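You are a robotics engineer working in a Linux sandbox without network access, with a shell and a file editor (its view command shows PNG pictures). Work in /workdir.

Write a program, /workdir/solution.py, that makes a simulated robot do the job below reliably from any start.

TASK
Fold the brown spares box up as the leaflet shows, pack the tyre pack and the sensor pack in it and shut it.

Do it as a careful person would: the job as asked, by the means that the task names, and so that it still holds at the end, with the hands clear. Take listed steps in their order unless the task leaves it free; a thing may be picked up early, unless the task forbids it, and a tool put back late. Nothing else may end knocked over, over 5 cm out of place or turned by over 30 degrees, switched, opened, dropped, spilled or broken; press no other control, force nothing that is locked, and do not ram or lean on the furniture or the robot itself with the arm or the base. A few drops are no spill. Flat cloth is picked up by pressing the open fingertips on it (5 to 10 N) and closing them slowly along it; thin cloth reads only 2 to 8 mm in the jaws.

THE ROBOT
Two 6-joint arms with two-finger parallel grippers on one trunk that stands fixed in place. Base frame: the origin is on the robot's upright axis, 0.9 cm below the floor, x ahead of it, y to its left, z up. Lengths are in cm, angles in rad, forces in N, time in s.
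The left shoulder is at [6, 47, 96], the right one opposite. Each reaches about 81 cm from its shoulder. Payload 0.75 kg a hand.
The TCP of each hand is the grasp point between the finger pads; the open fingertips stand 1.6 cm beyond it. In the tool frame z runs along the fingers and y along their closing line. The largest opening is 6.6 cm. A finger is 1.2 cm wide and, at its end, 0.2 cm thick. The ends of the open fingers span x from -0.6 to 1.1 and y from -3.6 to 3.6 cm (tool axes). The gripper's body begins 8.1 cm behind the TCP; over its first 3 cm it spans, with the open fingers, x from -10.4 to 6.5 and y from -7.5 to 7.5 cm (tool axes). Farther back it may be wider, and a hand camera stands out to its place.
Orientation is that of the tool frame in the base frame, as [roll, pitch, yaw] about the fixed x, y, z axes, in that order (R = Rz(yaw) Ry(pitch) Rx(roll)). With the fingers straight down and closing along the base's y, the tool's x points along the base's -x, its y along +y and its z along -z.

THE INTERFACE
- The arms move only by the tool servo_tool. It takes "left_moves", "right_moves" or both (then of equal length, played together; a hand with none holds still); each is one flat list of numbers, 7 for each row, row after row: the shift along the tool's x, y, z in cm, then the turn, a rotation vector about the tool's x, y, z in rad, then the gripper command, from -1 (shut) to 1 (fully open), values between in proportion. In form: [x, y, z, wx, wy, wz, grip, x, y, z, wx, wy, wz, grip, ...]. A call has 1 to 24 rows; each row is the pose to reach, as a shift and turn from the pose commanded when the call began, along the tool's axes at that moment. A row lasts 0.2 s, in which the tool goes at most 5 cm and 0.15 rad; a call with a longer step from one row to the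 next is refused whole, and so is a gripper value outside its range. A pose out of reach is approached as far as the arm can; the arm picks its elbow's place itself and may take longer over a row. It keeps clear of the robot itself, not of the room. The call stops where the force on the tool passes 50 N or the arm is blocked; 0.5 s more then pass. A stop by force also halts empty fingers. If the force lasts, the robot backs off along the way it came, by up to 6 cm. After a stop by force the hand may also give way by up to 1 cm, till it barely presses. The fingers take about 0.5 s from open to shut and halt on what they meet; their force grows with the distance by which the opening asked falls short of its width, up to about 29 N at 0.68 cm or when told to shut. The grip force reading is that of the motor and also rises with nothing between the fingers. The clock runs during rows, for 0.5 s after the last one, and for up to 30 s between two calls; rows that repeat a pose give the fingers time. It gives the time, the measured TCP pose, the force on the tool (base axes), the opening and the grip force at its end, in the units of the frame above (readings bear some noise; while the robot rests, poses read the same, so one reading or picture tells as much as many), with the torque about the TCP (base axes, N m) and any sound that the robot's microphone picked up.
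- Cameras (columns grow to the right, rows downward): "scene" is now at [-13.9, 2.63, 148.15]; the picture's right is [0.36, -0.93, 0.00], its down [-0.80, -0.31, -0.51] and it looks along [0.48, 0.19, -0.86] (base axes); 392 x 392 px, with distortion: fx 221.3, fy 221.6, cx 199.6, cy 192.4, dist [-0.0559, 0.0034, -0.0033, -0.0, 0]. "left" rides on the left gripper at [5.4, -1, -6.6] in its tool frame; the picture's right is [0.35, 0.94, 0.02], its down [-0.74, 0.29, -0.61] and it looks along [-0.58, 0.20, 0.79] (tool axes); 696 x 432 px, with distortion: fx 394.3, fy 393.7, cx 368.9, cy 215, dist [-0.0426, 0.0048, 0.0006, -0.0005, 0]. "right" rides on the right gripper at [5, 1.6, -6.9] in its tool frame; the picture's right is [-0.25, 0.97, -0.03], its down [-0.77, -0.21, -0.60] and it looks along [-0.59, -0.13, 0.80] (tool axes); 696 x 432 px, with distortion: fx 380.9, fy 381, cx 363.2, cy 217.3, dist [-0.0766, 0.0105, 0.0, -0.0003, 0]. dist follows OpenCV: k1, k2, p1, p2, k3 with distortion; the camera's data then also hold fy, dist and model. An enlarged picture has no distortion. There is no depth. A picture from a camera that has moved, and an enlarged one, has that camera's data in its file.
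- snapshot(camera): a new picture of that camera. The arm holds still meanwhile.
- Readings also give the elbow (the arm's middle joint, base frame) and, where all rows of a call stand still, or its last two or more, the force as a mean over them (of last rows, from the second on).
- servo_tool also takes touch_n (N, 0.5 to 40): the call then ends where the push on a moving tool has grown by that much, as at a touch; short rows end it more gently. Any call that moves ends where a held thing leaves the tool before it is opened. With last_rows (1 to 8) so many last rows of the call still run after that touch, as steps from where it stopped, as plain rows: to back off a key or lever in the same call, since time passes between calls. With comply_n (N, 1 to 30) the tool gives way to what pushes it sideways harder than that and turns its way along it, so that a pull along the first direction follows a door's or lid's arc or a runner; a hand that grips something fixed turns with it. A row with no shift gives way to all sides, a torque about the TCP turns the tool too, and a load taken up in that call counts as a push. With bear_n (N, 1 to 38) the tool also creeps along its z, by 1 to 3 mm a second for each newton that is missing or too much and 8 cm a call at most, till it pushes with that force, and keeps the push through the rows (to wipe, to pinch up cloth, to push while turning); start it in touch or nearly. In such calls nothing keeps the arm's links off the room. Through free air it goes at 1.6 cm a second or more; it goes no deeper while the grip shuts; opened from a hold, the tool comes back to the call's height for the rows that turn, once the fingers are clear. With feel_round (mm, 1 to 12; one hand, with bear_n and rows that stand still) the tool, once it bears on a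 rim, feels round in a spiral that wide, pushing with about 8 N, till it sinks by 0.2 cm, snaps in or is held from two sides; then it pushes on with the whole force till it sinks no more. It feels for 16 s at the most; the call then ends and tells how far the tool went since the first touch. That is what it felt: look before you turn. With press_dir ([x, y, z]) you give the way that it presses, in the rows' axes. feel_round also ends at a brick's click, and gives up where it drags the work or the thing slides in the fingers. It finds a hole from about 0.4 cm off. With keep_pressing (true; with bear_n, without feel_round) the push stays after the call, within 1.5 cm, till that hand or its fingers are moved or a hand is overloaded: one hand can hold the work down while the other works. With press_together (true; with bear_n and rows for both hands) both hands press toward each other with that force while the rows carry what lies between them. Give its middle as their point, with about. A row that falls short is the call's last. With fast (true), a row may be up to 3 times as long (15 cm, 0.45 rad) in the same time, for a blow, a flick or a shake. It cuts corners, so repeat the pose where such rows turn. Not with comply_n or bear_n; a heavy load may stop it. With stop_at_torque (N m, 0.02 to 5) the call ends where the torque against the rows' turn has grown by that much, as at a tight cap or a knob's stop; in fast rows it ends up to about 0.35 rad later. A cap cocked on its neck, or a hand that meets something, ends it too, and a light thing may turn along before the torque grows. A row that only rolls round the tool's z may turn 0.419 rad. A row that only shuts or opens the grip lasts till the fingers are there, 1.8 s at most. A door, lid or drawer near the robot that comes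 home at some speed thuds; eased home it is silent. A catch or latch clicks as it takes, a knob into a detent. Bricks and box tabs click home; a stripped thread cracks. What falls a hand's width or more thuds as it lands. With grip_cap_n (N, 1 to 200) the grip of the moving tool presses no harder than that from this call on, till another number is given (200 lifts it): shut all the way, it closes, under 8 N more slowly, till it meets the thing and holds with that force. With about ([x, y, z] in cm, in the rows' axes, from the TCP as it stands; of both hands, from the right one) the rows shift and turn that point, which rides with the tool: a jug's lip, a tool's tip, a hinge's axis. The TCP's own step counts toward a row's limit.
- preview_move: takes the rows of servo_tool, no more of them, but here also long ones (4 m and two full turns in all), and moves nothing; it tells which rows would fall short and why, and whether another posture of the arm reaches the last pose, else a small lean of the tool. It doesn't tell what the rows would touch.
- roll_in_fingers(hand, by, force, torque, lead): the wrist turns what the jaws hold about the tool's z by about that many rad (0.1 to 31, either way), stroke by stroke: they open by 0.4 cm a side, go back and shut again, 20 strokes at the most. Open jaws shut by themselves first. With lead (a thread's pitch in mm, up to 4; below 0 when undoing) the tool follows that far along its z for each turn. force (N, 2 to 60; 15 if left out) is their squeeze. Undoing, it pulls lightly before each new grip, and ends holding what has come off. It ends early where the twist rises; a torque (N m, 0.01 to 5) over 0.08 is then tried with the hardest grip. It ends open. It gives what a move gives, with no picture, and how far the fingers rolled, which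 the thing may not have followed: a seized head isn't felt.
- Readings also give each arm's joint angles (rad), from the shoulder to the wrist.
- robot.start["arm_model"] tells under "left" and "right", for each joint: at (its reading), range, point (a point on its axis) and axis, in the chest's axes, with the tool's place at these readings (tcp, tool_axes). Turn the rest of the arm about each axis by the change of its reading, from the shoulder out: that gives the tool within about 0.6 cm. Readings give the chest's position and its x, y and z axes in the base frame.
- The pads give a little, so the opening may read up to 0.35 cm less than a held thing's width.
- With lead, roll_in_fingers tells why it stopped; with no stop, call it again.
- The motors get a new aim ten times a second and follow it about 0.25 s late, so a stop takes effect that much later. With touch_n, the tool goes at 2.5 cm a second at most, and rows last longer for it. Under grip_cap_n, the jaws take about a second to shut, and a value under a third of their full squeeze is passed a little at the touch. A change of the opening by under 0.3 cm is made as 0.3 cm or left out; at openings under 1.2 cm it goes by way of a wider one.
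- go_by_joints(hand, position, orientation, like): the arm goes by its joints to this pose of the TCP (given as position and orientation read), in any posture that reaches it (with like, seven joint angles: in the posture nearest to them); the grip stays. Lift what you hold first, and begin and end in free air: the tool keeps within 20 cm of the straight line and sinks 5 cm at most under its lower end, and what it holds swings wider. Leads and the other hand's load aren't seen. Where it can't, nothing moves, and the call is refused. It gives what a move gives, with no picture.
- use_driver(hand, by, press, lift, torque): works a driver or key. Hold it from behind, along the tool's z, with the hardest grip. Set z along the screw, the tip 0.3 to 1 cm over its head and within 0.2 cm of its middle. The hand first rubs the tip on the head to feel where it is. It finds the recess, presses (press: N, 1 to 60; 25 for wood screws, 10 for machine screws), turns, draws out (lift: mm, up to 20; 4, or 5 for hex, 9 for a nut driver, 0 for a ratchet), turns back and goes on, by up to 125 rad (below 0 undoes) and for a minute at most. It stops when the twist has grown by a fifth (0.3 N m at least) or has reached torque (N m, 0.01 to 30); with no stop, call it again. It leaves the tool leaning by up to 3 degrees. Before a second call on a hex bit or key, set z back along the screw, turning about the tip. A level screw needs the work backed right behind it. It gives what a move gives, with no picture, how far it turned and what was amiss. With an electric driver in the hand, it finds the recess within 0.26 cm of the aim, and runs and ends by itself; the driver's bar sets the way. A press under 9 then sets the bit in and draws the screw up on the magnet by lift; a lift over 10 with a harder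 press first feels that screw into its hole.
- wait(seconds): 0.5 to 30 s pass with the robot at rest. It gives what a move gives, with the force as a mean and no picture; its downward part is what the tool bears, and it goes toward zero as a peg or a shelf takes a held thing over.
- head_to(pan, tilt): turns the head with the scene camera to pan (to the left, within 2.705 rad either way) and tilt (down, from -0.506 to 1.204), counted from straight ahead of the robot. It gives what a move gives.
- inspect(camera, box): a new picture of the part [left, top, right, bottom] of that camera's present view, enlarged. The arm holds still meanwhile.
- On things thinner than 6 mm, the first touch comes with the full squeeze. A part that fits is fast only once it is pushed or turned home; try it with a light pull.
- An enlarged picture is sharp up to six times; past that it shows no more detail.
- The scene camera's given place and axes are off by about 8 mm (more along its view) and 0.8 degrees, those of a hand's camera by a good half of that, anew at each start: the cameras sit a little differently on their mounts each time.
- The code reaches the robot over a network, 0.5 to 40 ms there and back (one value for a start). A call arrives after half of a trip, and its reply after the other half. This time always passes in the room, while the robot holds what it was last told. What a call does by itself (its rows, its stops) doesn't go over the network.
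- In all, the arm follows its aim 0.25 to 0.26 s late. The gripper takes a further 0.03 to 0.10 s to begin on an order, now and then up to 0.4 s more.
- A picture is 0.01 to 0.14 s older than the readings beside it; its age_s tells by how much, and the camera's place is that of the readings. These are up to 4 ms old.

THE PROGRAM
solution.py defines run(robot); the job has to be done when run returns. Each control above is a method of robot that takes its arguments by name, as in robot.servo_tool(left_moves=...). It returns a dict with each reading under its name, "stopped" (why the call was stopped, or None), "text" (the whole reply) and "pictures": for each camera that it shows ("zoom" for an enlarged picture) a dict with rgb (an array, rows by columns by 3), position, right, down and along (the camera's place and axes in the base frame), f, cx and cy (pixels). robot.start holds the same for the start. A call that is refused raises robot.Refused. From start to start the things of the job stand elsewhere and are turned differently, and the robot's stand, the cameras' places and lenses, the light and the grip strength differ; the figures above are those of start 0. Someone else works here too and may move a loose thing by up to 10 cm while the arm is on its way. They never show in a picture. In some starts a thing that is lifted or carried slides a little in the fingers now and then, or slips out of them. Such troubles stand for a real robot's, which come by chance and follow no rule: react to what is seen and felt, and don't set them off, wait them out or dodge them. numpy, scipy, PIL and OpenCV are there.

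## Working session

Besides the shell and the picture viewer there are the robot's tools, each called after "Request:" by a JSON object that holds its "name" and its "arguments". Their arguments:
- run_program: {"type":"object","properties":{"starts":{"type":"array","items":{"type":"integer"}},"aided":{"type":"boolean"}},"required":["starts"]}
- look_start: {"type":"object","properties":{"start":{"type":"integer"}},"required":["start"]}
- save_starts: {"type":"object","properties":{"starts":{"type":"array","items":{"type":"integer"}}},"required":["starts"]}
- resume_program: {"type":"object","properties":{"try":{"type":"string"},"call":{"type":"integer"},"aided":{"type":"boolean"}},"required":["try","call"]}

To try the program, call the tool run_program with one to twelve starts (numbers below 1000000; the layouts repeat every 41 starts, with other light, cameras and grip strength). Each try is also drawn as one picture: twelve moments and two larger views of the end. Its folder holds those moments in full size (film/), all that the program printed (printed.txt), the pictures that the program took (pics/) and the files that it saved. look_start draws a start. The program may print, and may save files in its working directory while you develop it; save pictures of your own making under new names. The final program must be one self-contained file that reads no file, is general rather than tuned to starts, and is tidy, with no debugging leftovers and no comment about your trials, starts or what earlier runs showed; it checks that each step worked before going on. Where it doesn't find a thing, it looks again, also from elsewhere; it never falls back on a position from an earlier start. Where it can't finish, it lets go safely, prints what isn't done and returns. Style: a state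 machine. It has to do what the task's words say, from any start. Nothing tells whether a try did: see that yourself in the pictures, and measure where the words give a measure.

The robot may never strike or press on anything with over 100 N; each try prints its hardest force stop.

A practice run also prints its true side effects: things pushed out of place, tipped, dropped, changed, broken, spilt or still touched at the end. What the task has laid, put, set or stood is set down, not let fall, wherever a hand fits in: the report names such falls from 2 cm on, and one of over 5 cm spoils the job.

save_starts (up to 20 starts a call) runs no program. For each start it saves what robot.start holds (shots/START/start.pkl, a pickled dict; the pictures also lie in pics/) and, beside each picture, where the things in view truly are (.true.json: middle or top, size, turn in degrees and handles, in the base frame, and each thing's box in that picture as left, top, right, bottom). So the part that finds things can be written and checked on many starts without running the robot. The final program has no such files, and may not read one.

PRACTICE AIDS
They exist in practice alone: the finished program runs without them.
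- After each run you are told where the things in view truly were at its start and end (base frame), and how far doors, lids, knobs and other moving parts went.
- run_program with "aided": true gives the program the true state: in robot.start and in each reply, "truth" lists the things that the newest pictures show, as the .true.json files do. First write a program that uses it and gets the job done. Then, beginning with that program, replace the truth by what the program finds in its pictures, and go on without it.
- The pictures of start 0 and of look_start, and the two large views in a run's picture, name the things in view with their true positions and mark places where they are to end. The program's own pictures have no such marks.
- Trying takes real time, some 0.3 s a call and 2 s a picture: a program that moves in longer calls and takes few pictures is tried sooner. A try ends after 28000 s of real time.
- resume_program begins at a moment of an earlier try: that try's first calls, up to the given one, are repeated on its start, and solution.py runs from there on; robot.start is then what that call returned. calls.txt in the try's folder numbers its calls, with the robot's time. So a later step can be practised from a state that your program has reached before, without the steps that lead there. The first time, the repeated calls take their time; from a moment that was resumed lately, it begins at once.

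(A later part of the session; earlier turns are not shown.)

View /tmp/a.png

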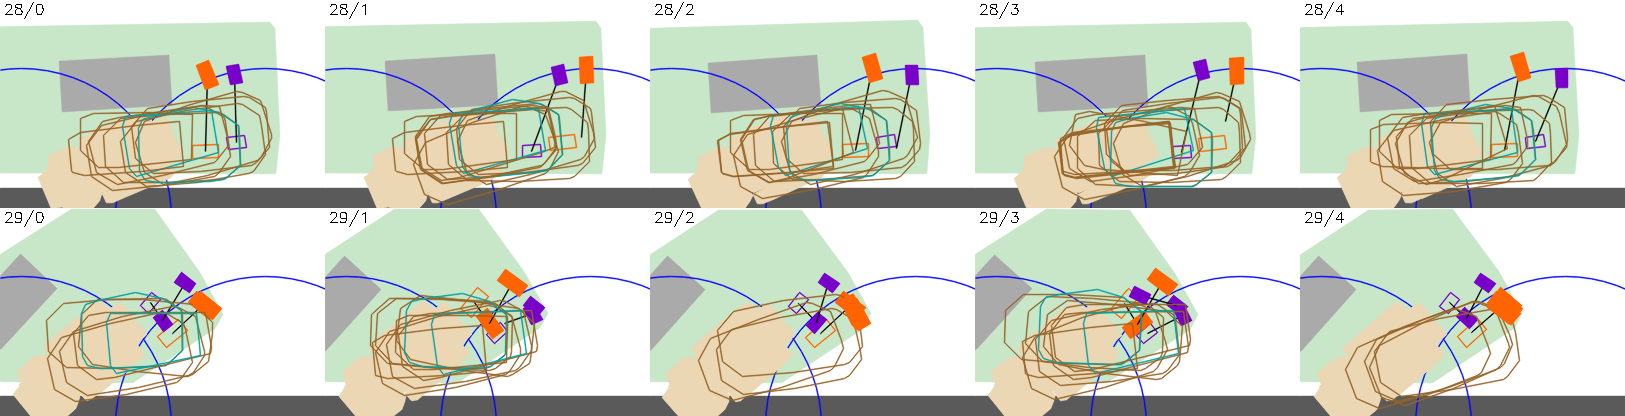

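```bash
cd /workdir && wc -l src/* && cat src/i_plan*
```

```text
   119 src/a_head.py
   171 src/b_arm.py
   172 src/c_box.py
   289 src/d_see.py
   157 src/e_room.py
   280 src/f_rig.py
    95 src/g_calib.py
   609 src/h_scripts.py
   240 src/i_plan.py
   418 src/j_job.py
  2550 total
# ---------------------------------------------------------------- where to work

COMFORT = 2.5
SHIFT_COST = 6.0
IMPOSSIBLE = 100.0
PACK_ROOM = 12.0
EASY_REACH, FULL_REACH = 56.0, 66.0
CALIBRATED_RANGE = 12.0
MIDDLE_STRIP = 16.0
RESTING_CORNERS = list(itertools.product((-8, 8), (-8, 28), (0,)))
OVERHANG = 5.0
SEAT_TURNS = vec(0, 25, -25)


@dataclass(frozen=True)
class Fold:
    """A stage of the folding: its scripts, the angles it leaves, and a point the card swings out to."""
    scripts: object
    leaves: dict
    swing: tuple = (0, 0, 0)


def folds_in_order():
    folds = {'lid': Fold(lid_scripts, {'lid': 33, 'flap': 0})}
    for side in ('far', 'near'):
        folds[f'{side} side lift'] = Fold(partial(side_lift_scripts, side),
                                          {f'{side} side': 30, f'{side} wing': 14, 'lid': 27},
                                          (16 * ACROSS[side], 26, 0))
    for side in ('far', 'near'):
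        folds[f'{side} side'] = Fold(partial(side_scripts, side),
                                     {f'{side} side': 87, f'{side} back ear': -5, f'{side} front ear': -5})
    for end, side in itertools.product(('back', 'front'), ACROSS):
        folds[f'{side} {end} ear'] = Fold(partial(ear_scripts, side, end), {f'{side} {end} ear': 88})
    for side in ACROSS:
        folds[f'{side} side trim'] = Fold(partial(side_scripts, side, top=100, dwell=25),
                                          {f'{side} side': 82})
    folds['front wall lift'] = Fold(front_lift_scripts, {'front wall': 20, 'lid': 27})
    folds['front'] = Fold(front_scripts, {'front wall': 22, 'wall top': 54})
    folds['roll'] = Fold(roll_scripts, {'front wall': 90, 'wall top': 81, 'inner wall': 99})
    folds['lock'] = Fold(lock_scripts, {'wall top': 81, 'inner wall': 99})
    for side in ACROSS:
        folds[f'{side} wing lift'] = Fold(partial(wing_lift_scripts, side), {f'{side} wing': 27})
    for side in ('far', 'near'):
        folds[f'{side} wing'] = Fold(partial(wing_scripts, side),
                                     {f'{side} wing': 94, 'back wall': 0, 'lid': 8})
    folds['back wall lift'] = Fold(back_lift_scripts, {'back wall': 28, 'lid': 28})
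    folds['flap'] = Fold(flap_scripts, {'back wall': 17, 'lid': 29, 'flap': 54})
    folds['back wall'] = Fold(back_wall_scripts, {'back wall': 47, 'lid': 35})
    folds['shut'] = Fold(shut_scripts, {'back wall': 90, 'lid': 90, 'flap': 88})
    return folds


FOLDS = folds_in_order()


def at_each(places, points):
    origins, turns = stacked(places)
    return origins[:, None] + np.array(points) @ np.swapaxes(turns, 1, 2)


def script_margin(script, room, places):
    """How many cm a script has to spare with its frame at each of the places."""
    turns = stacked(places)[1]
    margin = np.full(len(places), np.inf)
    for hand in SIDE:
        keys = {tuple(np.round(np.r_[key.p / (0.7, 2, 2), 6 * key.R[:, 2]])): key
                for key in keys_of(script, hand)}
        if keys:
            tips, R = stacked(keys.values())
            margin = np.minimum(margin, room.hand_margin(hand, at_each(places, tips), turns[:, None] @ R))
        pressed = [key.p for key in keys_of(script, hand) if key.push[2] <= -2]
        if pressed:
            margin = np.minimum(margin, room.support_margin(at_each(places, pressed)))
    return margin


def short_of(needed, distance):
    return np.maximum(needed - distance, 0)


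def slack_after(setbacks):
    """How much of the safety distances may be used up, when the box won't come to a better place."""
    return np.interp(setbacks, (3, 7), (0, 0.8))


def unease(margin, slack):
    return np.clip(COMFORT - margin, 0, 20) ** 2 + IMPOSSIBLE * (margin < -slack)


def script_costs(scripts, room, places, slack):
    return np.array([unease(script_margin(script, room, places), slack) + 0.25 * rank
                     for rank, script in enumerate(scripts)])


def best_script(scripts, room, slack=0.0):
    """The script that suits the room best, or None if none can be done."""
    scripts = list(scripts)
    costs = script_costs(scripts, room, [BASE], slack)
    return scripts[costs.argmin()] if costs.min(initial=IMPOSSIBLE) < IMPOSSIBLE else None


def sparing(box, scripts):
    """Those scripts in which the grippers' bodies keep off the box."""
    card, faces = box.rims()[0][::2], ConvexHull(HAND_HULL).equations
    return (script for script in scripts
            if all((((card - key.p) @ key.R) @ faces[:, :3].T + faces[:, 3]).max(1).min() > 0
                   for hand in SIDE for key in keys_of(script, hand)))


def table_used(box, script):
    """Points in the box frame where the card or the hands come low enough to meet a pack."""
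    hands = [key.p + np.r_[HAND_HULL, np.outer((0.5, -0.5), key.opening * EY)] @ key.R.T
             for hand in SIDE for key in keys_of(script, hand)]
    points = np.concatenate([box.rims()[0], *hands])
    return points[points[:, 2] < PACK_HEIGHT + 1]


class Planner:
    """Chooses places for the box where the arms reach and the leaflet and the platform are clear."""

    def __init__(self, room):
        self.room = room
        self.places = [Frame.level(x, y, room.height, yaw) for x, y, yaw in itertools.product(
            np.arange(30, 48, 1.25), np.arange(-30, 13, 2), np.arange(-24, 25, 6))]
        spots = level_grid((29, 70), (-56, 8), room.height, 3).reshape(-1, 3)
        self.pack_spots = spots[(depth_inside(room.table, spots) > 4.5) & (room.off_leaflet(spots) > 8)
                                & (reach_to('right', spots) < FULL_REACH)]
        self.shapes, self.areas, self.scripts, box = {}, {}, {}, Box(BASE)
        for name, fold in FOLDS.items():
            self.scripts[name] = list(fold.scripts(box.angles))
            self.areas[name] = hull_of(table_used(box, self.scripts[name][0]))
            before, box = box, box.folded(fold.leaves)
            self.shapes[name] = np.r_[[fold.swing], before.rims()[0], box.rims()[0]][::8]
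        self.costs = {name: self.cost(name, self.places) for name in FOLDS}

    def cost(self, name, places, scripts=None, slack=0.0):
        room, card = self.room, at_each(places, self.shapes[name])
        fits = np.min([room.off_leaflet(card).min(1) - 1, 2 * (card[..., 0].min(1) - PLATFORM_EDGE) - 1,
                       depth_inside(room.table, at_each(places, RESTING_CORNERS)).min(1) + OVERHANG], 0)
        return (script_costs(scripts or self.scripts[name], room, places, slack).min(0) + unease(fits, slack)
                + self.crowding(name, places) + 0.15 * short_of(abs(stacked(places)[0][:, 1]), MIDDLE_STRIP))

    def crowding(self, name, places):
        """What it costs that a fold leaves little of the table for the packs."""
        origins, turns = stacked(places)
        gaps = -depth_inside(self.areas[name], (self.pack_spots - origins[:, None]) @ turns)
        front = at_each(places, [self.shapes[name][:, 1].min() * EY])[:, 0]
        return (20 * np.exp(-np.interp(gaps, (4, 7), (0, 0.4)).sum(1))
                + 0.1 * short_of(PACK_ROOM, depth_inside(self.room.table, front)))

    def places_for(self, names, scripts, box, setbacks):
        """Where the box should lie for each of these folds, with few shifts; the first has these scripts."""
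        places, totals = self.places + [box.place], [np.zeros(1)]
        for name in reversed(names):
            cost = (self.cost(name, places, scripts, slack_after(setbacks)) if name == names[0] else
                    np.r_[self.costs[name], self.cost(name, [box.place])])
            totals.insert(0, cost + np.minimum(totals[0], totals[0].min() + SHIFT_COST))
        total = totals[0]
        total[:-1] += SHIFT_COST + setbacks ** 2 / 2 + 0.03 * vec(*map(box.place.distance, self.places))
        if box.is_flat():
            off_best = vec(*map(self.places[total[:-1].argmin()].distance, places))
            total += 0.5 * short_of(off_best, CALIBRATED_RANGE - 4)
            total[:-1] += [0.1 * min(TOWING_MISS, *(towing_miss(box.place, place, tow) for tow in TOWS)) ** 2
                           for place in self.places]
        chosen = [next(index for index in np.argsort(total) if self.can_slide(box, places[index]))]
        for total in totals[1:-1]:
            chosen.append(chosen[-1] if total[chosen[-1]] < total.min() + SHIFT_COST else total.argmin())
        return [places[index] for index in chosen]

    def can_slide(self, box, goal):
        shape = box.place.local(box.rims()[0][::4])
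        gaps = [self.room.off_leaflet(place(shape)).min() for place in way_between(box.place, goal, 8)]
        return min(gaps) >= min(gaps[0], 2) - 0.1

    def area_for(self, names, places):
        """The outline on the table that these folds need free, each with the box at its place."""
        return hull_of(np.concatenate([place(np.pad(self.areas[name], ((0, 0), (0, 1))))
                                       for name, place in zip(names, places)]))


@dataclass
class Clearing:
    """Chooses spots for a pack: off the areas that the work needs now and later, and in easy reach."""
    room: Room
    box: Box
    pack: Pack
    others: list
    area: np.ndarray
    later_area: np.ndarray

    def hindrance(self, points, size=0.0):
        """What it costs that a pack reaches to these points, and `size` beyond them."""
        now, later = (-depth_inside(area, points) - size for area in (self.area, self.later_area))
        return 2.5 * short_of(2, now) + 0.6 * short_of(5, now) + 0.8 * short_of(4.5, later)

    def way_costs(self, spots):
        """What going straight to each spot costs, and how near to the box each way passes."""
        room, start = self.room, self.pack.place.p
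        ways = start + np.multiply.outer(np.linspace(0.1, 1, 10), spots - start)
        off_box = -depth_inside(hull_of(self.box.rims()[0]), ways)
        cost = (0.1 * norm(spots - start) + 0.5 * short_of(4, off_box.min(0))
                + 5 * short_of(min(8, room.off_leaflet(start)), room.off_leaflet(ways).min(0)))
        for other in self.others:
            cost += (2 * short_of(10, norm(spots - other.place.p))
                     + 0.7 * short_of(8, norm(ways - other.place.p).min(0)))
        return cost, off_box

    def seats_to_carry_to(self):
        """A few good seats, each of which leaves a good spot for the other pack, too."""
        room, spots = self.room, level_grid((28.5, 68), (-56, 8), self.room.height, 1.5).reshape(-1, 3)
        seats = [Frame.level(*spot, bearing(spot - shoulder('right')) + aside)
                 for aside in SEAT_TURNS for spot in spots]
        corners = at_each(seats, replace(self.pack, place=BASE).corners()).reshape(-1, len(spots), 8, 3)
        reach = reach_to('right', spots)
        cost = (self.hindrance(corners).max(-1) + 0.03 * abs(SEAT_TURNS[:, None])
                + 0.3 * short_of(reach, 48) + short_of(reach, 63) + 4 * short_of(reach, FULL_REACH)
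                + 5 * short_of(5, depth_inside(room.table, spots)) + short_of(8, room.off_leaflet(spots)))
        for other in self.others:
            cost += ((cost.min(0) + 2 * short_of(10, norm(spots - spots[:, None]))).min(1)
                     + 3 * short_of(2.5, -depth_inside(hull_of(other.corners()), corners).max(-1)))
        cost += self.way_costs(spots)[0] + IMPOSSIBLE * (norm(spots - self.pack.place.p) < 1.5)
        return [seats[index] for index in np.argsort(cost, axis=None)[:21:3]]

    def spots_to_push_to(self):
        """The best spot in each direction that is any good; from there the pack can be carried on."""
        start = self.pack.place.p
        directions = np.array([turn(EZ, angle) @ EX for angle in range(0, 360, 12)])[:, None]
        spots, behind = start + directions * np.arange(5, 35, 1.5)[:, None], -6 * directions
        cost, off_box = self.way_costs(spots)
        stretch = np.min([np.maximum(reach_to(hand, start + behind) - 3, reach_to(hand, spots + behind))
                          for hand in SIDE], 0)
        cost += (np.minimum(self.hindrance(spots, self.pack.size[0] / 2), 4)
                 + 2 * short_of(reach_to('right', spots), EASY_REACH)
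                 + 3 * short_of(7, off_box[-1]) + 8 * short_of(7, depth_inside(self.room.table, spots))
                 + 3 * short_of(stretch, 70) + IMPOSSIBLE * (off_box.min(0) < np.minimum(off_box[0], 0)))
        for other in self.others:
            cost += 5 * short_of(3, -depth_inside(hull_of(other.corners()), start + behind))
        return [spots[way, cost[way].argmin()] for way in np.argsort(cost.min(1))
                if cost[way].min() < cost.min() + 40]
```

```bash
cd /workdir && cat dev/sim.py && cat dev/why.py
```

```text
# plans a whole job offline, with noisy shifts, folds and pushes
import sys; sys.path.insert(0,'/workdir/dev')
from lay import *
import L
def fake(room):
    r=Rig.__new__(Rig); r.room=room; r.arms={h:Arm(h) for h in SIDE}
    for h,a in r.arms.items(): a.read_joints=a.joints_for(parked(h))
    return r
def go(r,h,key,more,o,nm):
    a=r.arms[h]; a.choose_wrist([key,*more]); g=a.joints_for(key)
    try: r.route(h,g)
    except Trouble: o.append('NOWAY:%s:%s'%(h[0],nm) if nm!='cal' else '-'); return False
    a.read_joints=g; return True
def flights(room,s,o,nm):
    r=fake(room)
    for st in [*s,*(Fly(h,parked(h)) for h in SIDE)]:
        if isinstance(st,Fly): go(r,st.hand,st.key,keys_of(s,st.hand) if st.key.p[2]!=98 else (),o,nm)
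        for h,p in st.paths.items(): r.arms[h].read_joints=r.arms[h].joints_for(p[-1])
    m=script_margin(s,room,[BASE])[0]
    if m<0: o.append('NEG:%s:%.1f'%(nm,m))
M={'left':Frame(vec(5.4,-1,-6.6),Rotation.from_matrix(np.array([[.35,.94,.02],[-.74,.29,-.61],[-.58,.2,.79]]).T).as_matrix()),'right':Frame(vec(5,1.6,-6.9),Rotation.from_matrix(np.array([[-.25,.97,-.03],[-.77,-.21,-.6],[-.59,-.13,.8]]).T).as_matrix())}
def tour(room,box,o):
    r=fake(room); o.append('CAL')
    for h in SIDE:
        for k in [*viewpoints(h,M[h],box.place,room),parked(h)]: go(r,h,k,(),o,'cal' if k.p[2]!=98 else 'calpark')
def sim(i,jit=0,seed=0,stop=None):
    room,box,P=layout(i); rs=np.random.RandomState(i+100*seed)
    D=Frame.level(*box.place.p,0); D=D@Frame.level(*(jit+.15)*vec(rs.uniform(-2,2),rs.uniform(-4,4),0,rs.uniform(-4,4)))@D.inverse()
    tb=D(np.c_[room.table,0*room.table[:,0]])[:,:2]; tb[:,0]=np.where(room.table[:,0]<25.5,room.table[:,0],np.maximum(tb[:,0],24))
    room=Room(room.height,hull_of(tb),D@room.leaflet); box=box.at(D@box.place); P={n:replace(p,place=D@p.place@Frame.level(0,0,0,rs.uniform(0,180)*(jit>0))) for n,p in P.items()}
    if seed%2: a,b=P; P={a:replace(P[a],place=P[b].place),b:replace(P[b],place=P[a].place)}
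    real=L.Rig; L.Rig=lambda r:None; j=Job(None); L.Rig=real
    j.packs=dict(P); moved=rs.rand()<.5 or not seed; j.box=box; j.planner=Planner(room); j.calibrated_at=box.place; j.look=lambda:None
    played=[]; j.rig=types.SimpleNamespace(room=room,clicks=0,play=lambda s,c=None:(played.append(s),setattr(j.rig,'clicks',2),flights(room,s,o,j.fold_name if nm=='fold' else nm))); pl=Plan(room,'%d/%d'%(i,seed)); pl.box(box,(235,215,180)); pl.packs(P,0); o=[]; t0=time.time()
    def touched():
        for n,p in j.packs_outside().items():
            d=depth_inside(j.work_area,p.corners()).max()
            if d>0: o.append('TOUCH%s%.0f'%(n[0],d))
    for k in range(120):
        st=j.decide(); nm=st and st.__name__
        if not st: break
        if stop and stop(j,nm): return j
        if not moved and nm in ('clear','pack'):
            moved=True; p=j.packs[j.pack_name]
            for _ in range(20):
                q=replace(p,place=Frame(p.place.p+turn(EZ,rs.uniform(0,360))@EX*rs.uniform(4,10),p.place.R))
                if depth_inside(room.table,q.corners()).min()>0 and depth_inside(hull_of(j.box.rims()[0]),q.corners()).max()<0 and min(reach_to(h,q.place.p) for h in SIDE)<70 and all(norm(o.place.p-q.place.p)>8 for o in j.packs.values() if o is not p): j.packs[j.pack_name]=q; o.append('M(%.0f,%.0f)'%tuple(q.place.p[:2])); break
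            continue
        try:
            j.count_try(nm)
            if 'CAL' not in o: tour(room,j.box,o)
            if nm=='calibrate': j.calibrated_at=j.box.place; tour(room,j.box,o)
            elif nm=='shift':
                touched(); j.shift(); s=played[-1]; h=next(x.hand for x in s if isinstance(x,Fly))
                if j.box.is_flat() or len(s)>8: A,B=s[4].paths[h][0],s[-2].paths[h][0]; err=(1.2,1.2,4,.25); tag=h[0]+('t' if A.push[2]>-6 else 'b')
                else: A,*_,B=s[-2].paths[h]; err,tag=((.3,.3,1,.05),'') if j.is_rolled() else ((.5,.5,1.5,.25),'')
                end=Frame(B.p,B.R)@Frame(A.p,A.R).inverse()@j.box.place
                end=j.box.place.nudged(j.box.place.change_to(end)*(1-err[3]*rs.rand()**3)+rs.normal(0,1,6)*(err[0],err[1],0,0,0,err[2]))
                j.box=j.box.at(Frame.level(*end.p[:2],room.height,end.yaw)); o.append('[%.0f %.0f %.0f]'%(*j.goal.p[:2],j.goal.yaw)+tag); pl.poly(hull_of(j.box.rims()[0]),(150,100,40))
                if room.off_leaflet(j.box.rims()[0]).min()<-.3: o.append('LEAF%.1f'%room.off_leaflet(j.box.rims()[0]).min())
                if depth_inside(room.table,j.box.place(BLANK_MIDDLE))<4: o.append('EDGE')
            elif nm=='fold':
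                if j.fold_name in('far side','front'): pl.poly(j.work_area,(0,160,160))
                touched(); n=j.fold_name
                if o[-1][0]=='[' or o[-1]=='CAL': o.append(''.join(w[0] for w in n.split()))
                j.look=lambda:setattr(j,'box',j.box.folded({k:v+rs.uniform(-3,3)*(15<v<80 or 'ear' in k) for k,v in FOLDS[n].leaves.items()}).at(j.box.place.nudged(rs.normal(0,1,6)*(.2,.2,0,0,0,1))))
                j.fold(); j.look=lambda:None
            elif nm=='pack' and j.pack() is j.look: o.append('P')
            else:
                if nm=='pack': j.count_try('clear')
                j.clear(); s=played[-1]; h=s[0].hand; p=j.packs[j.pack_name]
                if len(s)>6:
                    A,B=s[3].paths[h][0],s[-2].paths[h][0]; e=Frame(B.p,B.R)@Frame(A.p,A.R).inverse()@p.place; q=e.p+rs.normal(0,.25,3); yaw=e.yaw; h='c'+h[0]*(h=='left')
                else: a,b=s[3].paths[h][0].p,s[0].key.p; d=(a-b)*(1,1,0); q=a+3.5*d/norm(d)+rs.normal(0,.8,3); yaw=bearing(d)+90*rs.randint(2); h=h[0]
                pl.poly([p.place.p,q],(0,0,0),closed=False)
                j.packs[j.pack_name]=replace(p,place=Frame.level(*q[:2],room.height,yaw)); o.append(h.upper()+j.pack_name[0]+('(%.0f,%.0f)'%tuple(q[:2]) if V else '')); pl.packs({j.pack_name:j.packs[j.pack_name]})
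                if depth_inside(room.table,q)<2: o.append('BRINK')
        except Trouble as t: o.append('TROUBLE %s %s'%(nm,t)); break
        except GiveUp as t: o.append('GIVEUP %s'%t); break
    line=' '.join(o); bad=re.search('TROUBLE|GIVEUP|NOWAY|NEG|TOUCH|LEAF|EDGE|BRINK',line) or j.tries['shift']>7 or j.tries['clear']>5
    if V or bad: print(i,seed,'%.0fs'%(time.time()-t0),line,flush=True)
    return pl.im,bool(bad),j.tries['shift'],j.tries['clear'],line.count('CAL')
V=len(sys.argv)>4
if __name__=='__main__':
    from multiprocessing import Pool
    with Pool(2) as p: R=p.starmap(sim,[(i,float(sys.argv[2]),s) for i in eval(sys.argv[1]) for s in eval(sys.argv[3])],1)
    print('n',len(R),'bad, shifts, clears, cals',np.mean([r[1:] for r in R],0))
    ims=[r[0] for r in R if V or r[1]][:20]
    if ims: sheet(ims,5,'/tmp/a.png')
import sys; sys.path.insert(0,'/workdir/dev')
from lay import *
def why(script,room,place,lim=2):
    o={}
    for h in SIDE:
        K=[k.placed(place) for k in keys_of(script,h)]
        if not K: continue
        t,R=stacked(K); hull=t[:,None]+HAND_HULL@np.swapaxes(R,-1,-2); j,sp=solve_arm(h,t,R)
        c=dict(plat=(off_platform(hull)-.3).min(1),leaf=np.minimum(room.off_leaflet(hull).min(1)-1,room.off_leaflet(t)-2),reach=sp-.6,elbow=25*(2.7-j[:,2]),wrist=15*(j[:,4]-.1))
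        L=[25*(np.minimum(q-JOINT_LOW,JOINT_HIGH-q)-.08) for q in (j,with_wrist_flipped(j))]; L=max(L,key=np.min); c['lim%d'%L.min(0).argmin()]=L.min(1)
        for n,v in c.items():
            if v.min()<lim: o['%s.%s@%d/%d'%(h[0],n,v.argmin(),len(K))]=round(float(v.min()),1)
    return o
def fits(pl,name,place):
    card=place(pl.shapes[name]); r=place(np.array(list(itertools.product((-8, 8), (-14, 28), (0,)))))
    d=dict(cleaf=pl.room.off_leaflet(card).min()-1,cplat=2*(card[:,0].min()-PLATFORM_EDGE)-1,table=depth_inside(pl.room.table,r).min()+3)
    return {k:round(float(v),1) for k,v in d.items() if v<2}
def explain(pl,name,place):
    m=[script_margin(s,pl.room,[place])[0] for s in pl.scripts[name]]; k=int(np.argmax(m))
    return '%-15s at %.1f %.0f %.0f #%d %s %s'%(name,*place.p[:2],place.yaw,k,why(pl.scripts[name][k],pl.room,place),fits(pl,name,place))
```

```bash
cd /workdir && cat src/j_job.py
```

```text
# ---------------------------------------------------------------- the job

@dataclass
class Creasing:
    """How far and how long a kind of crease is overfolded, to rest between `least` and `aim`."""
    least: float
    aim: float
    top: float
    dwell: float

    def learn(self, rest):
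        wanted = self.top + np.clip((self.aim - rest) / 0.7, -12, 16)
        self.top = min(wanted, 168)
        self.dwell = min(self.dwell + 2 * (wanted - self.top), 30)


SIDES = [f'{side} side' for side in ACROSS]
FRONT_EARS = [f'{side} front ear' for side in ACROSS]
BACK_EARS = [f'{side} back ear' for side in ACROSS]
WINGS = [f'{side} wing' for side in ACROSS]
MOST_TRIES = {'survey': 3, 'calibrate': 6, 'look': 90, 'decide': 120, 'clear': 14, 'shift': 18, 'pack': 8,
              'lid': 14, 'lock': 10, 'recover': 14}
MOST_TRIES_PER_FOLD = 6
FAILED_FITS = (ValueError, IndexError, cv2.error)
RAISED_LID = 14
SAGGING_SIDE = 75
SETTLING = 3
LONGEST_TOW = 19.0
SPRUNG_OPEN = {'front wall': 36, 'wall top': 62, 'inner wall': 30}
HEAD_TILT = 0.98


class Job:
    """The state machine. Each state is a method that does its part and returns the next state."""

    def __init__(self, robot):
        self.rig = Rig(robot)
        self.pan = self.box = self.planner = self.calibrated_at = None
        self.goal = self.work_area = self.later_area = self.fold_name = self.pack_name = self.taken_at = None
        self.packs, self.expected, self.tries = {}, {}, Counter()
        self.setbacks, self.folds_tried, self.doubted_place = 0, [], BASE
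        self.wall_worn = self.locked = False
        self.creasing = {'side': Creasing(82, 87, 150, 12), 'front ear': Creasing(76, 85, 146, 6),
                         'back ear': Creasing(87, 93, 154, 20), 'wing': Creasing(88, 94, 156, 8),
                         'flap': Creasing(44, 55, 116, 0.5)}

    def run(self):
        state = self.survey
        while state:
            try:
                self.count_try(state.__name__)
                state = state()
            except (Trouble, *FAILED_FITS) as trouble:
                print(f'{state.__name__}: {trouble}')
                state = self.recover
            except GiveUp as reason:
                state = self.give_up(reason)

    def count_try(self, state):
        name = self.fold_name if state == 'fold' else state
        self.tries[name] += 1
        if self.tries[name] > MOST_TRIES.get(name, MOST_TRIES_PER_FOLD):
            raise GiveUp(f'"{name}" was tried too often')

    # -- what is known

    def is_rolled(self):
        angles = self.box.angles
        return angles['front wall'] > 78 and angles['wall top'] + angles['inner wall'] > 155

    def flap_stands(self):
        return self.tries['flap'] > 0 and self.box.angles['flap'] > 30

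    def is_folded(self, name):
        angles, panel = self.box.angles, name.removesuffix(' lift')
        if self.is_rolled() and panel in (*SIDES, *FRONT_EARS, 'front wall', 'front', 'roll'):
            return True
        if panel in SIDES and any(angles[ear] > 30 for ear in carried_by(panel)[1:]):
            return True
        if name.endswith('trim'):
            return (angles[name.removesuffix(' trim')] > SAGGING_SIDE or self.tries[name] >= 2
                    or self.is_folded('front wall lift'))
        if name == 'back wall lift' and self.flap_stands():
            return angles['back wall'] + angles['lid'] > 30
        if name == 'front wall lift' and angles['wall top'] + angles['inner wall'] > 38:
            return True
        if panel != name and panel in WINGS:
            comes_with_side = angles[panel.replace('wing', 'side')] < 12
            return comes_with_side or angles[panel] > (20 if self.tries[panel] else 5)
        if panel != name:
            return angles[panel] > 12
        if name in BACK_EARS and not self.is_folded('lock'):
            return angles[name] > 60
        if self.creasing_of(name):
            settled = name in (*BACK_EARS, *WINGS) and self.tries['back wall lift'] > 0
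            return angles[name] >= (self.creasing_of(name).least - SETTLING * settled
                                    - 2 * max(self.tries[name] - 2, 0))
        return {'lid': True,
                'front': angles['front wall'] > 9 and angles['wall top'] + angles['inner wall'] > 38,
                'roll': False,
                'lock': self.locked and self.is_rolled(),
                'back wall': angles['back wall'] > 42 - 4 * self.tries[name],
                'shut': angles['back wall'] > 80 and angles['back wall'] + angles['lid'] > 176}[name]

    def creasing_of(self, name):
        return self.creasing.get(name.removeprefix('near ').removeprefix('far '))

    def folds_left(self):
        folds = [name for name in FOLDS if not self.is_folded(name)]
        lid_is_low = self.box.angles['back wall'] + self.box.angles['lid'] < RAISED_LID
        needs_lid = lid_is_low and folds[0].endswith('lift') and not self.flap_stands()
        return ['lid', *folds] if needs_lid else folds

    def repeats(self):
        """How often in a row the next fold has just been tried."""
        return len(list(itertools.takewhile(self.fold_name.__eq__, reversed(self.folds_tried))))

    def fold_scripts(self):
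        name, creasing = self.fold_name, self.creasing_of(self.fold_name)
        manner = dict(top=creasing.top, dwell=creasing.dwell) if creasing else {}
        if name in ('lid', 'lock'):
            manner = dict(repeats=self.repeats())
        if name == 'roll':
            manner = dict(worn=self.wall_worn)
        return list(FOLDS[name].scripts(self.box.angles, **manner))

    def is_packed(self, name):
        """Whether a pack lies in the tray, off the walls and, if it can be helped, in its own half."""
        if name not in self.packs:
            return False
        corners = self.box.place.local(self.packs[name].corners())[:, :2]
        in_own_half = (corners[:, 0] * np.sign(PACK_SEATS[name].p[0])).min() > -1
        return abs(corners).max() < HALF_BASE - 1 and (in_own_half or not self.is_free(self.packs[name]))

    def packs_outside(self):
        return {name: pack for name, pack in self.packs.items()
                if abs(self.box.place.local(pack.place.p)[:2]).max() > HALF_BASE}

    def is_in_the_way(self, pack):
        """A pack that can't be cleared away may be nudged by the card, but never to the table's edge."""
        nudge = min(np.interp(self.tries['clear'], (2, 5, 8, 10), (-1, 1.5, 3, 8)),
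                    max(depth_inside(self.rig.room.table, pack.place.p) - 3, 0))
        return depth_inside(self.work_area, pack.corners()).max() > nudge

    def is_free(self, pack):
        """Whether the open fingers have room on both sides of a pack."""
        fingers, card = pack.place(np.outer((-0.5, 0.5), FULL_OPENING * EY)), self.box.rims()[0]
        raised = card[card[:, 2] > self.rig.room.height + CARD]
        return ((norm((raised[:, None] - fingers)[..., :2]) > 2.5).all()
                and all(depth_inside(hull_of(other.corners()), fingers).max() < -1.2
                        for other in self.packs.values() if other is not pack))

    # -- states

    def survey(self):
        """Finds the blank, the table and the leaflet, to a few cm."""
        rig, height = self.rig, PLATFORM_TOP - 9
        rig.park()
        self.pan = (0.1, 0.3, -0.05)[self.tries['survey'] - 1]
        rig.call('head_to', pan=self.pan, tilt=HEAD_TILT)
        blank = search_box(rig.look_around(), Box(Frame.level(42, 12, height, 0)), reach=32, swing=50)
        self.tie_scene_to(fit_box(rig.overview, blank)[0])
        return self.calibrate

    def calibrate(self):
        """Ties the arms and all three cameras to the blank, which also tells the table's height."""
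        blank = calibrate_arms(self.rig, self.box)
        self.check_box_unmoved()
        self.tie_scene_to(blank)
        self.planner, self.calibrated_at = Planner(self.rig.room), blank.place
        return self.look

    def look(self):
        """With the hands out of the way, measures the box and the packs."""
        self.rig.park()
        self.see_box()
        if self.box.angles['back wall'] + self.box.angles['lid'] < 100:
            self.see_packs()
        return self.decide

    def decide(self):
        folds = self.folds_left()
        if 'shut' not in folds:
            print('The box is folded, packed and shut.')
            return None
        self.fold_name, outside = folds[0], self.packs_outside()
        self.pack_name = next((name for name in PACK_SIZES if not self.is_packed(name)), None)
        if self.fold_name == 'shut' and self.pack_name:
            self.work_area = self.later_area = hull_of(self.box.rims()[0])
            return self.pack
        places = self.planner.places_for(folds, self.fold_scripts(), self.box, self.setbacks)
        self.goal = places[0]
        self.work_area = self.planner.area_for(folds[:1] * 5, way_between(self.box.place, self.goal, 5))
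        self.later_area = self.planner.area_for(folds[:-1] or folds, places)
        in_the_way = [name for name, pack in outside.items() if self.is_in_the_way(pack)]
        if in_the_way:
            self.pack_name = min(in_the_way, key=lambda name: outside[name].place.p[1])
            return self.clear
        if self.goal is not self.box.place:
            return self.shift
        strayed = self.box.place.distance(self.calibrated_at) > CALIBRATED_RANGE
        if strayed and self.box.is_flat() and self.tries['calibrate'] < MOST_TRIES['calibrate']:
            return self.calibrate
        return self.fold

    def clear(self):
        """Brings a pack to where it is out of the way and easy to take; pushes it, if it can't be taken."""
        pack = self.packs[self.pack_name]
        others = [other for other in self.packs_outside().values() if other is not pack]
        clearing = Clearing(self.rig.room, self.box, pack, others, self.work_area, self.later_area)
        seats = clearing.seats_to_carry_to() if self.is_free(pack) else []
        choices = [*(list(carrying_scripts(pack, seat, OVER_CARD)) for seat in seats),
                   *(list(pack_push_scripts(pack, spot)) for spot in clearing.spots_to_push_to())]
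        self.play_best(*(sparing(self.box, scripts) for scripts in choices[:12]), *choices)
        return self.look

    def shift(self):
        """Slides the box to where both arms can work on it."""
        box, goals = self.box, way_between(self.goal, self.box.place, 5)[:-1]
        self.setbacks += 1
        if self.is_rolled():
            ways = [tray_slide_scripts]
        elif box.angles['lid'] >= RAISED_LID:
            ways = [lid_slide_scripts, base_slide_scripts]
        elif box.is_flat() and self.setbacks % 4:
            ways = [towing_scripts, base_slide_scripts]
            goals = [goal for goal in goals if norm(goal.p - box.place.p) < LONGEST_TOW]
        else:
            ways = [base_slide_scripts]
        self.play_best(*(scripts(box, goal) for scripts in ways for goal in goals))
        return self.look

    def fold(self):
        name, creasing, scripts = self.fold_name, self.creasing_of(self.fold_name), self.fold_scripts()
        presses_home = name == 'lock' and self.repeats() % 2 == 0
        if name == 'roll':
            self.rig.clicks, self.locked = 0, False
        self.folds_tried.append(name)
        self.expected = SPRUNG_OPEN if name == 'lock' else FOLDS[name].leaves
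        self.play_best(placed(script, self.box.place) for script in scripts)
        if presses_home:
            self.locked = self.rig.clicks >= TABS or self.tries['lock'] >= 7
        self.look()
        if not self.box.is_flat():
            self.setbacks = 0
        if creasing and self.box.angles[name] > 0.6 * creasing.aim:
            creasing.learn(self.box.angles[name])
        return self.decide

    def pack(self):
        if self.pack_name not in self.packs:
            raise GiveUp(f'the {self.pack_name} is nowhere to be seen')
        pack, seat = self.packs[self.pack_name], self.box.place @ PACK_SEATS[self.pack_name]
        scripts = sparing(self.box, carrying_scripts(pack, seat, OVER_WALLS))
        script = self.is_free(pack) and best_script(scripts, self.rig.room)
        if not script:
            return self.clear
        self.play(script)
        self.packs[self.pack_name] = replace(pack, place=seat)
        return self.look

    def recover(self):
        self.let_go()
        return self.look if self.planner else self.survey

    def give_up(self, reason):
        self.let_go()
        left = self.folds_left() + [name for name in PACK_SIZES if not self.is_packed(name)] \
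            if self.planner else ['everything']
        print(f'Stopped, because {reason}. Not done: {", ".join(left)}.')

    # -- parts of the states

    def play(self, script):
        self.rig.play(script, self)
        self.taken_at = None

    def play_best(self, *choices):
        for scripts in choices:
            script = best_script(scripts, self.rig.room, slack_after(self.setbacks))
            if script:
                return self.play(script)
        self.setbacks += 1
        raise Trouble('the hands have no room for the next step')

    def let_go(self):
        """The lower hand leaves last, so that it strips off any card that clings to the other."""
        with suppress(Trouble):
            self.put_pack_back()
        for hand in sorted(SIDE, key=lambda hand: -self.rig.tips(hand).p[2]):
            if self.planner and not self.rig.is_parked(hand):
                with suppress(Trouble):
                    self.rig.back_off(hand)
        with suppress(Trouble):
            self.rig.park()

    def holds_pack(self):
        return abs(self.rig.tips('right').opening - self.packs[self.pack_name].size[1]) < 1

    def put_pack_back(self):
        """Sets a pack that is still in the fingers down where it was taken."""
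        rig, taken_at, self.taken_at = self.rig, self.taken_at, None
        if taken_at:
            rig.call('wait', seconds=1.5)
            if self.holds_pack():
                way = [key.raised_to(rig.room.height + OVER_WALLS + 1).opened(0)
                       for key in (rig.start_afresh('right'), taken_at)]
                rig.follow(move('right', *way, taken_at, grip=PACK_GRIP))

    def tie_scene_to(self, blank):
        """Corrects the scene camera so that it shows the flat blank at this place."""
        rig = self.rig
        picture = rig.look_at(blank.rims()[0], 5)
        given = picture.camera
        locate_camera(picture, blank)
        rig.scene_error @= given.inverse() @ picture.camera
        rig.card_colours['scene'] = card_colour(picture, blank)
        self.box, rig.room = blank, find_room(rig.look_around(), blank)

    def see_box(self):
        """Finds the box by the panels that the last work left alone, then measures its creases."""
        rig, box, agreement = self.rig, self.box, 0
        doubtful = {carried for name in self.expected for carried in carried_by(name)}
        sure = [name for name in PANELS if name not in doubtful]

        def look_at(box):
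            picture = rig.look_at(np.r_[box.rims()[0], box.folded(self.expected).rims()[0]], 3)
            rig.room.cover_leaflet(picture)
            return picture

        picture, likely = look_at(box), box.folded(self.expected)
        with suppress(Trouble):
            likely, agreement = fit_box(picture, likely, sure)
        if agreement < 0.7:
            likely = search_box(rig.look_around(), likely, 40, 50, sure)
            picture = look_at(box.at(likely.place))
            likely = fit_box(picture, search_box(picture, likely, 4, 4, sure), sure)[0]
        box = fit_creases(picture, rig.card_colours['scene'], box.at(likely.place), self.expected)
        box, agreement = fit_box(picture, box)
        if agreement < 0.5:
            raise Trouble('the box does not look as expected')
        self.box, self.expected = box, {}

    def see_packs(self):
        """Looks for each pack where it was, then all over the table, then with the head turned."""
        rig = self.rig
        for name in PACK_SIZES:
            last = self.packs.pop(name, None)
            pack = last and self.pack_near(name, last.place.p) or self.pack_in_view(name)
            if pack is None:
                for aside in (-0.6, 0.6, 0):
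                    rig.call('head_to', pan=self.pan + aside, tilt=HEAD_TILT)
                    rig.look_around()
                    pack = pack or self.pack_in_view(name, 60 * aside)
            if pack:
                self.packs[name] = pack

    def pack_in_view(self, name, middle=-18):
        room, tried = self.rig.room, []
        picture = self.rig.look_at(vec(44, middle, room.height)[None], 30)
        cover_raised_card(picture, self.box)
        for strength in COLOUR_STRENGTHS:
            for patch in pack_patches(picture, name, self.rig.card_colours['scene'], strength):
                spot = picture.on_level(patch, room.height + 1).mean(0)
                if depth_inside(room.table, spot) > -10 and all(norm(spot - other) > 3 for other in tried):
                    tried.append(spot)
                    pack = self.pack_near(name, spot)
                    if pack:
                        return pack

    def pack_near(self, name, spot, centred=False):
        picture, room = self.rig.look_at(spot[None], 11), self.rig.room
        cover_raised_card(picture, self.box)
        fits = [fit_pack(picture, patch, name, room.height) for strength in COLOUR_STRENGTHS
                for patch in pack_patches(picture, name, self.rig.card_colours['scene'], strength)[:1]]
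        misfit, pack = min(fits, key=lambda fit: fit[0], default=(np.inf, None))
        if misfit < 3 and room.off_leaflet(pack.place.p) > 0:
            centred = centred or norm(pack.place.p - spot) < 4
            return pack if centred else self.pack_near(name, pack.place.p, centred=True)

    # -- checks within scripts

    def check_box_unmoved(self):
        picture = self.rig.look_at(self.box.rims()[0], 3)
        self.rig.cover_arms(picture)
        box, agreement = fit_box(picture, self.box)
        if agreement < 0.45 or box.place.distance(self.box.place) > 1.1:
            raise Trouble('the box has moved')

    def check_pack_unmoved(self):
        """By the hand's camera; a place that the head's camera has confirmed since a doubt is trusted."""
        picture, pack = self.rig.look_from('right')[0], self.packs[self.pack_name]
        outline = hull_of(picture.project(pack.corners()))
        scale = norm(pack.place.p - picture.camera.p) / picture.focal[0]
        depths = [scale * depth_inside(outline, patch) for patch in
                  pack_patches(picture, self.pack_name, self.rig.card_colours['right'], COLOUR_STRENGTHS[1])]
        depths = [depth for depth in depths if depth.max() > 0]
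        agrees = depths and np.percentile(np.concatenate(depths), 10) > -0.8
        if not agrees and norm(pack.place.p - self.doubted_place.p) > 0.5:
            self.doubted_place = pack.place
            raise Trouble(f'the {self.pack_name} has moved')

    def check_pack_held(self):
        if not self.holds_pack():
            raise Trouble(f'the {self.pack_name} is not in the fingers')
        self.taken_at = self.rig.arms['right'].key

    def note_wall_worn(self):
        self.wall_worn = True

    def check_wall_held(self):
        if not 0.4 < self.rig.tips('right').opening < 1.5:
            self.expected = SPRUNG_OPEN
            raise Trouble('the front wall is not in the fingers')


def run(robot):
    Job(robot).run()
```

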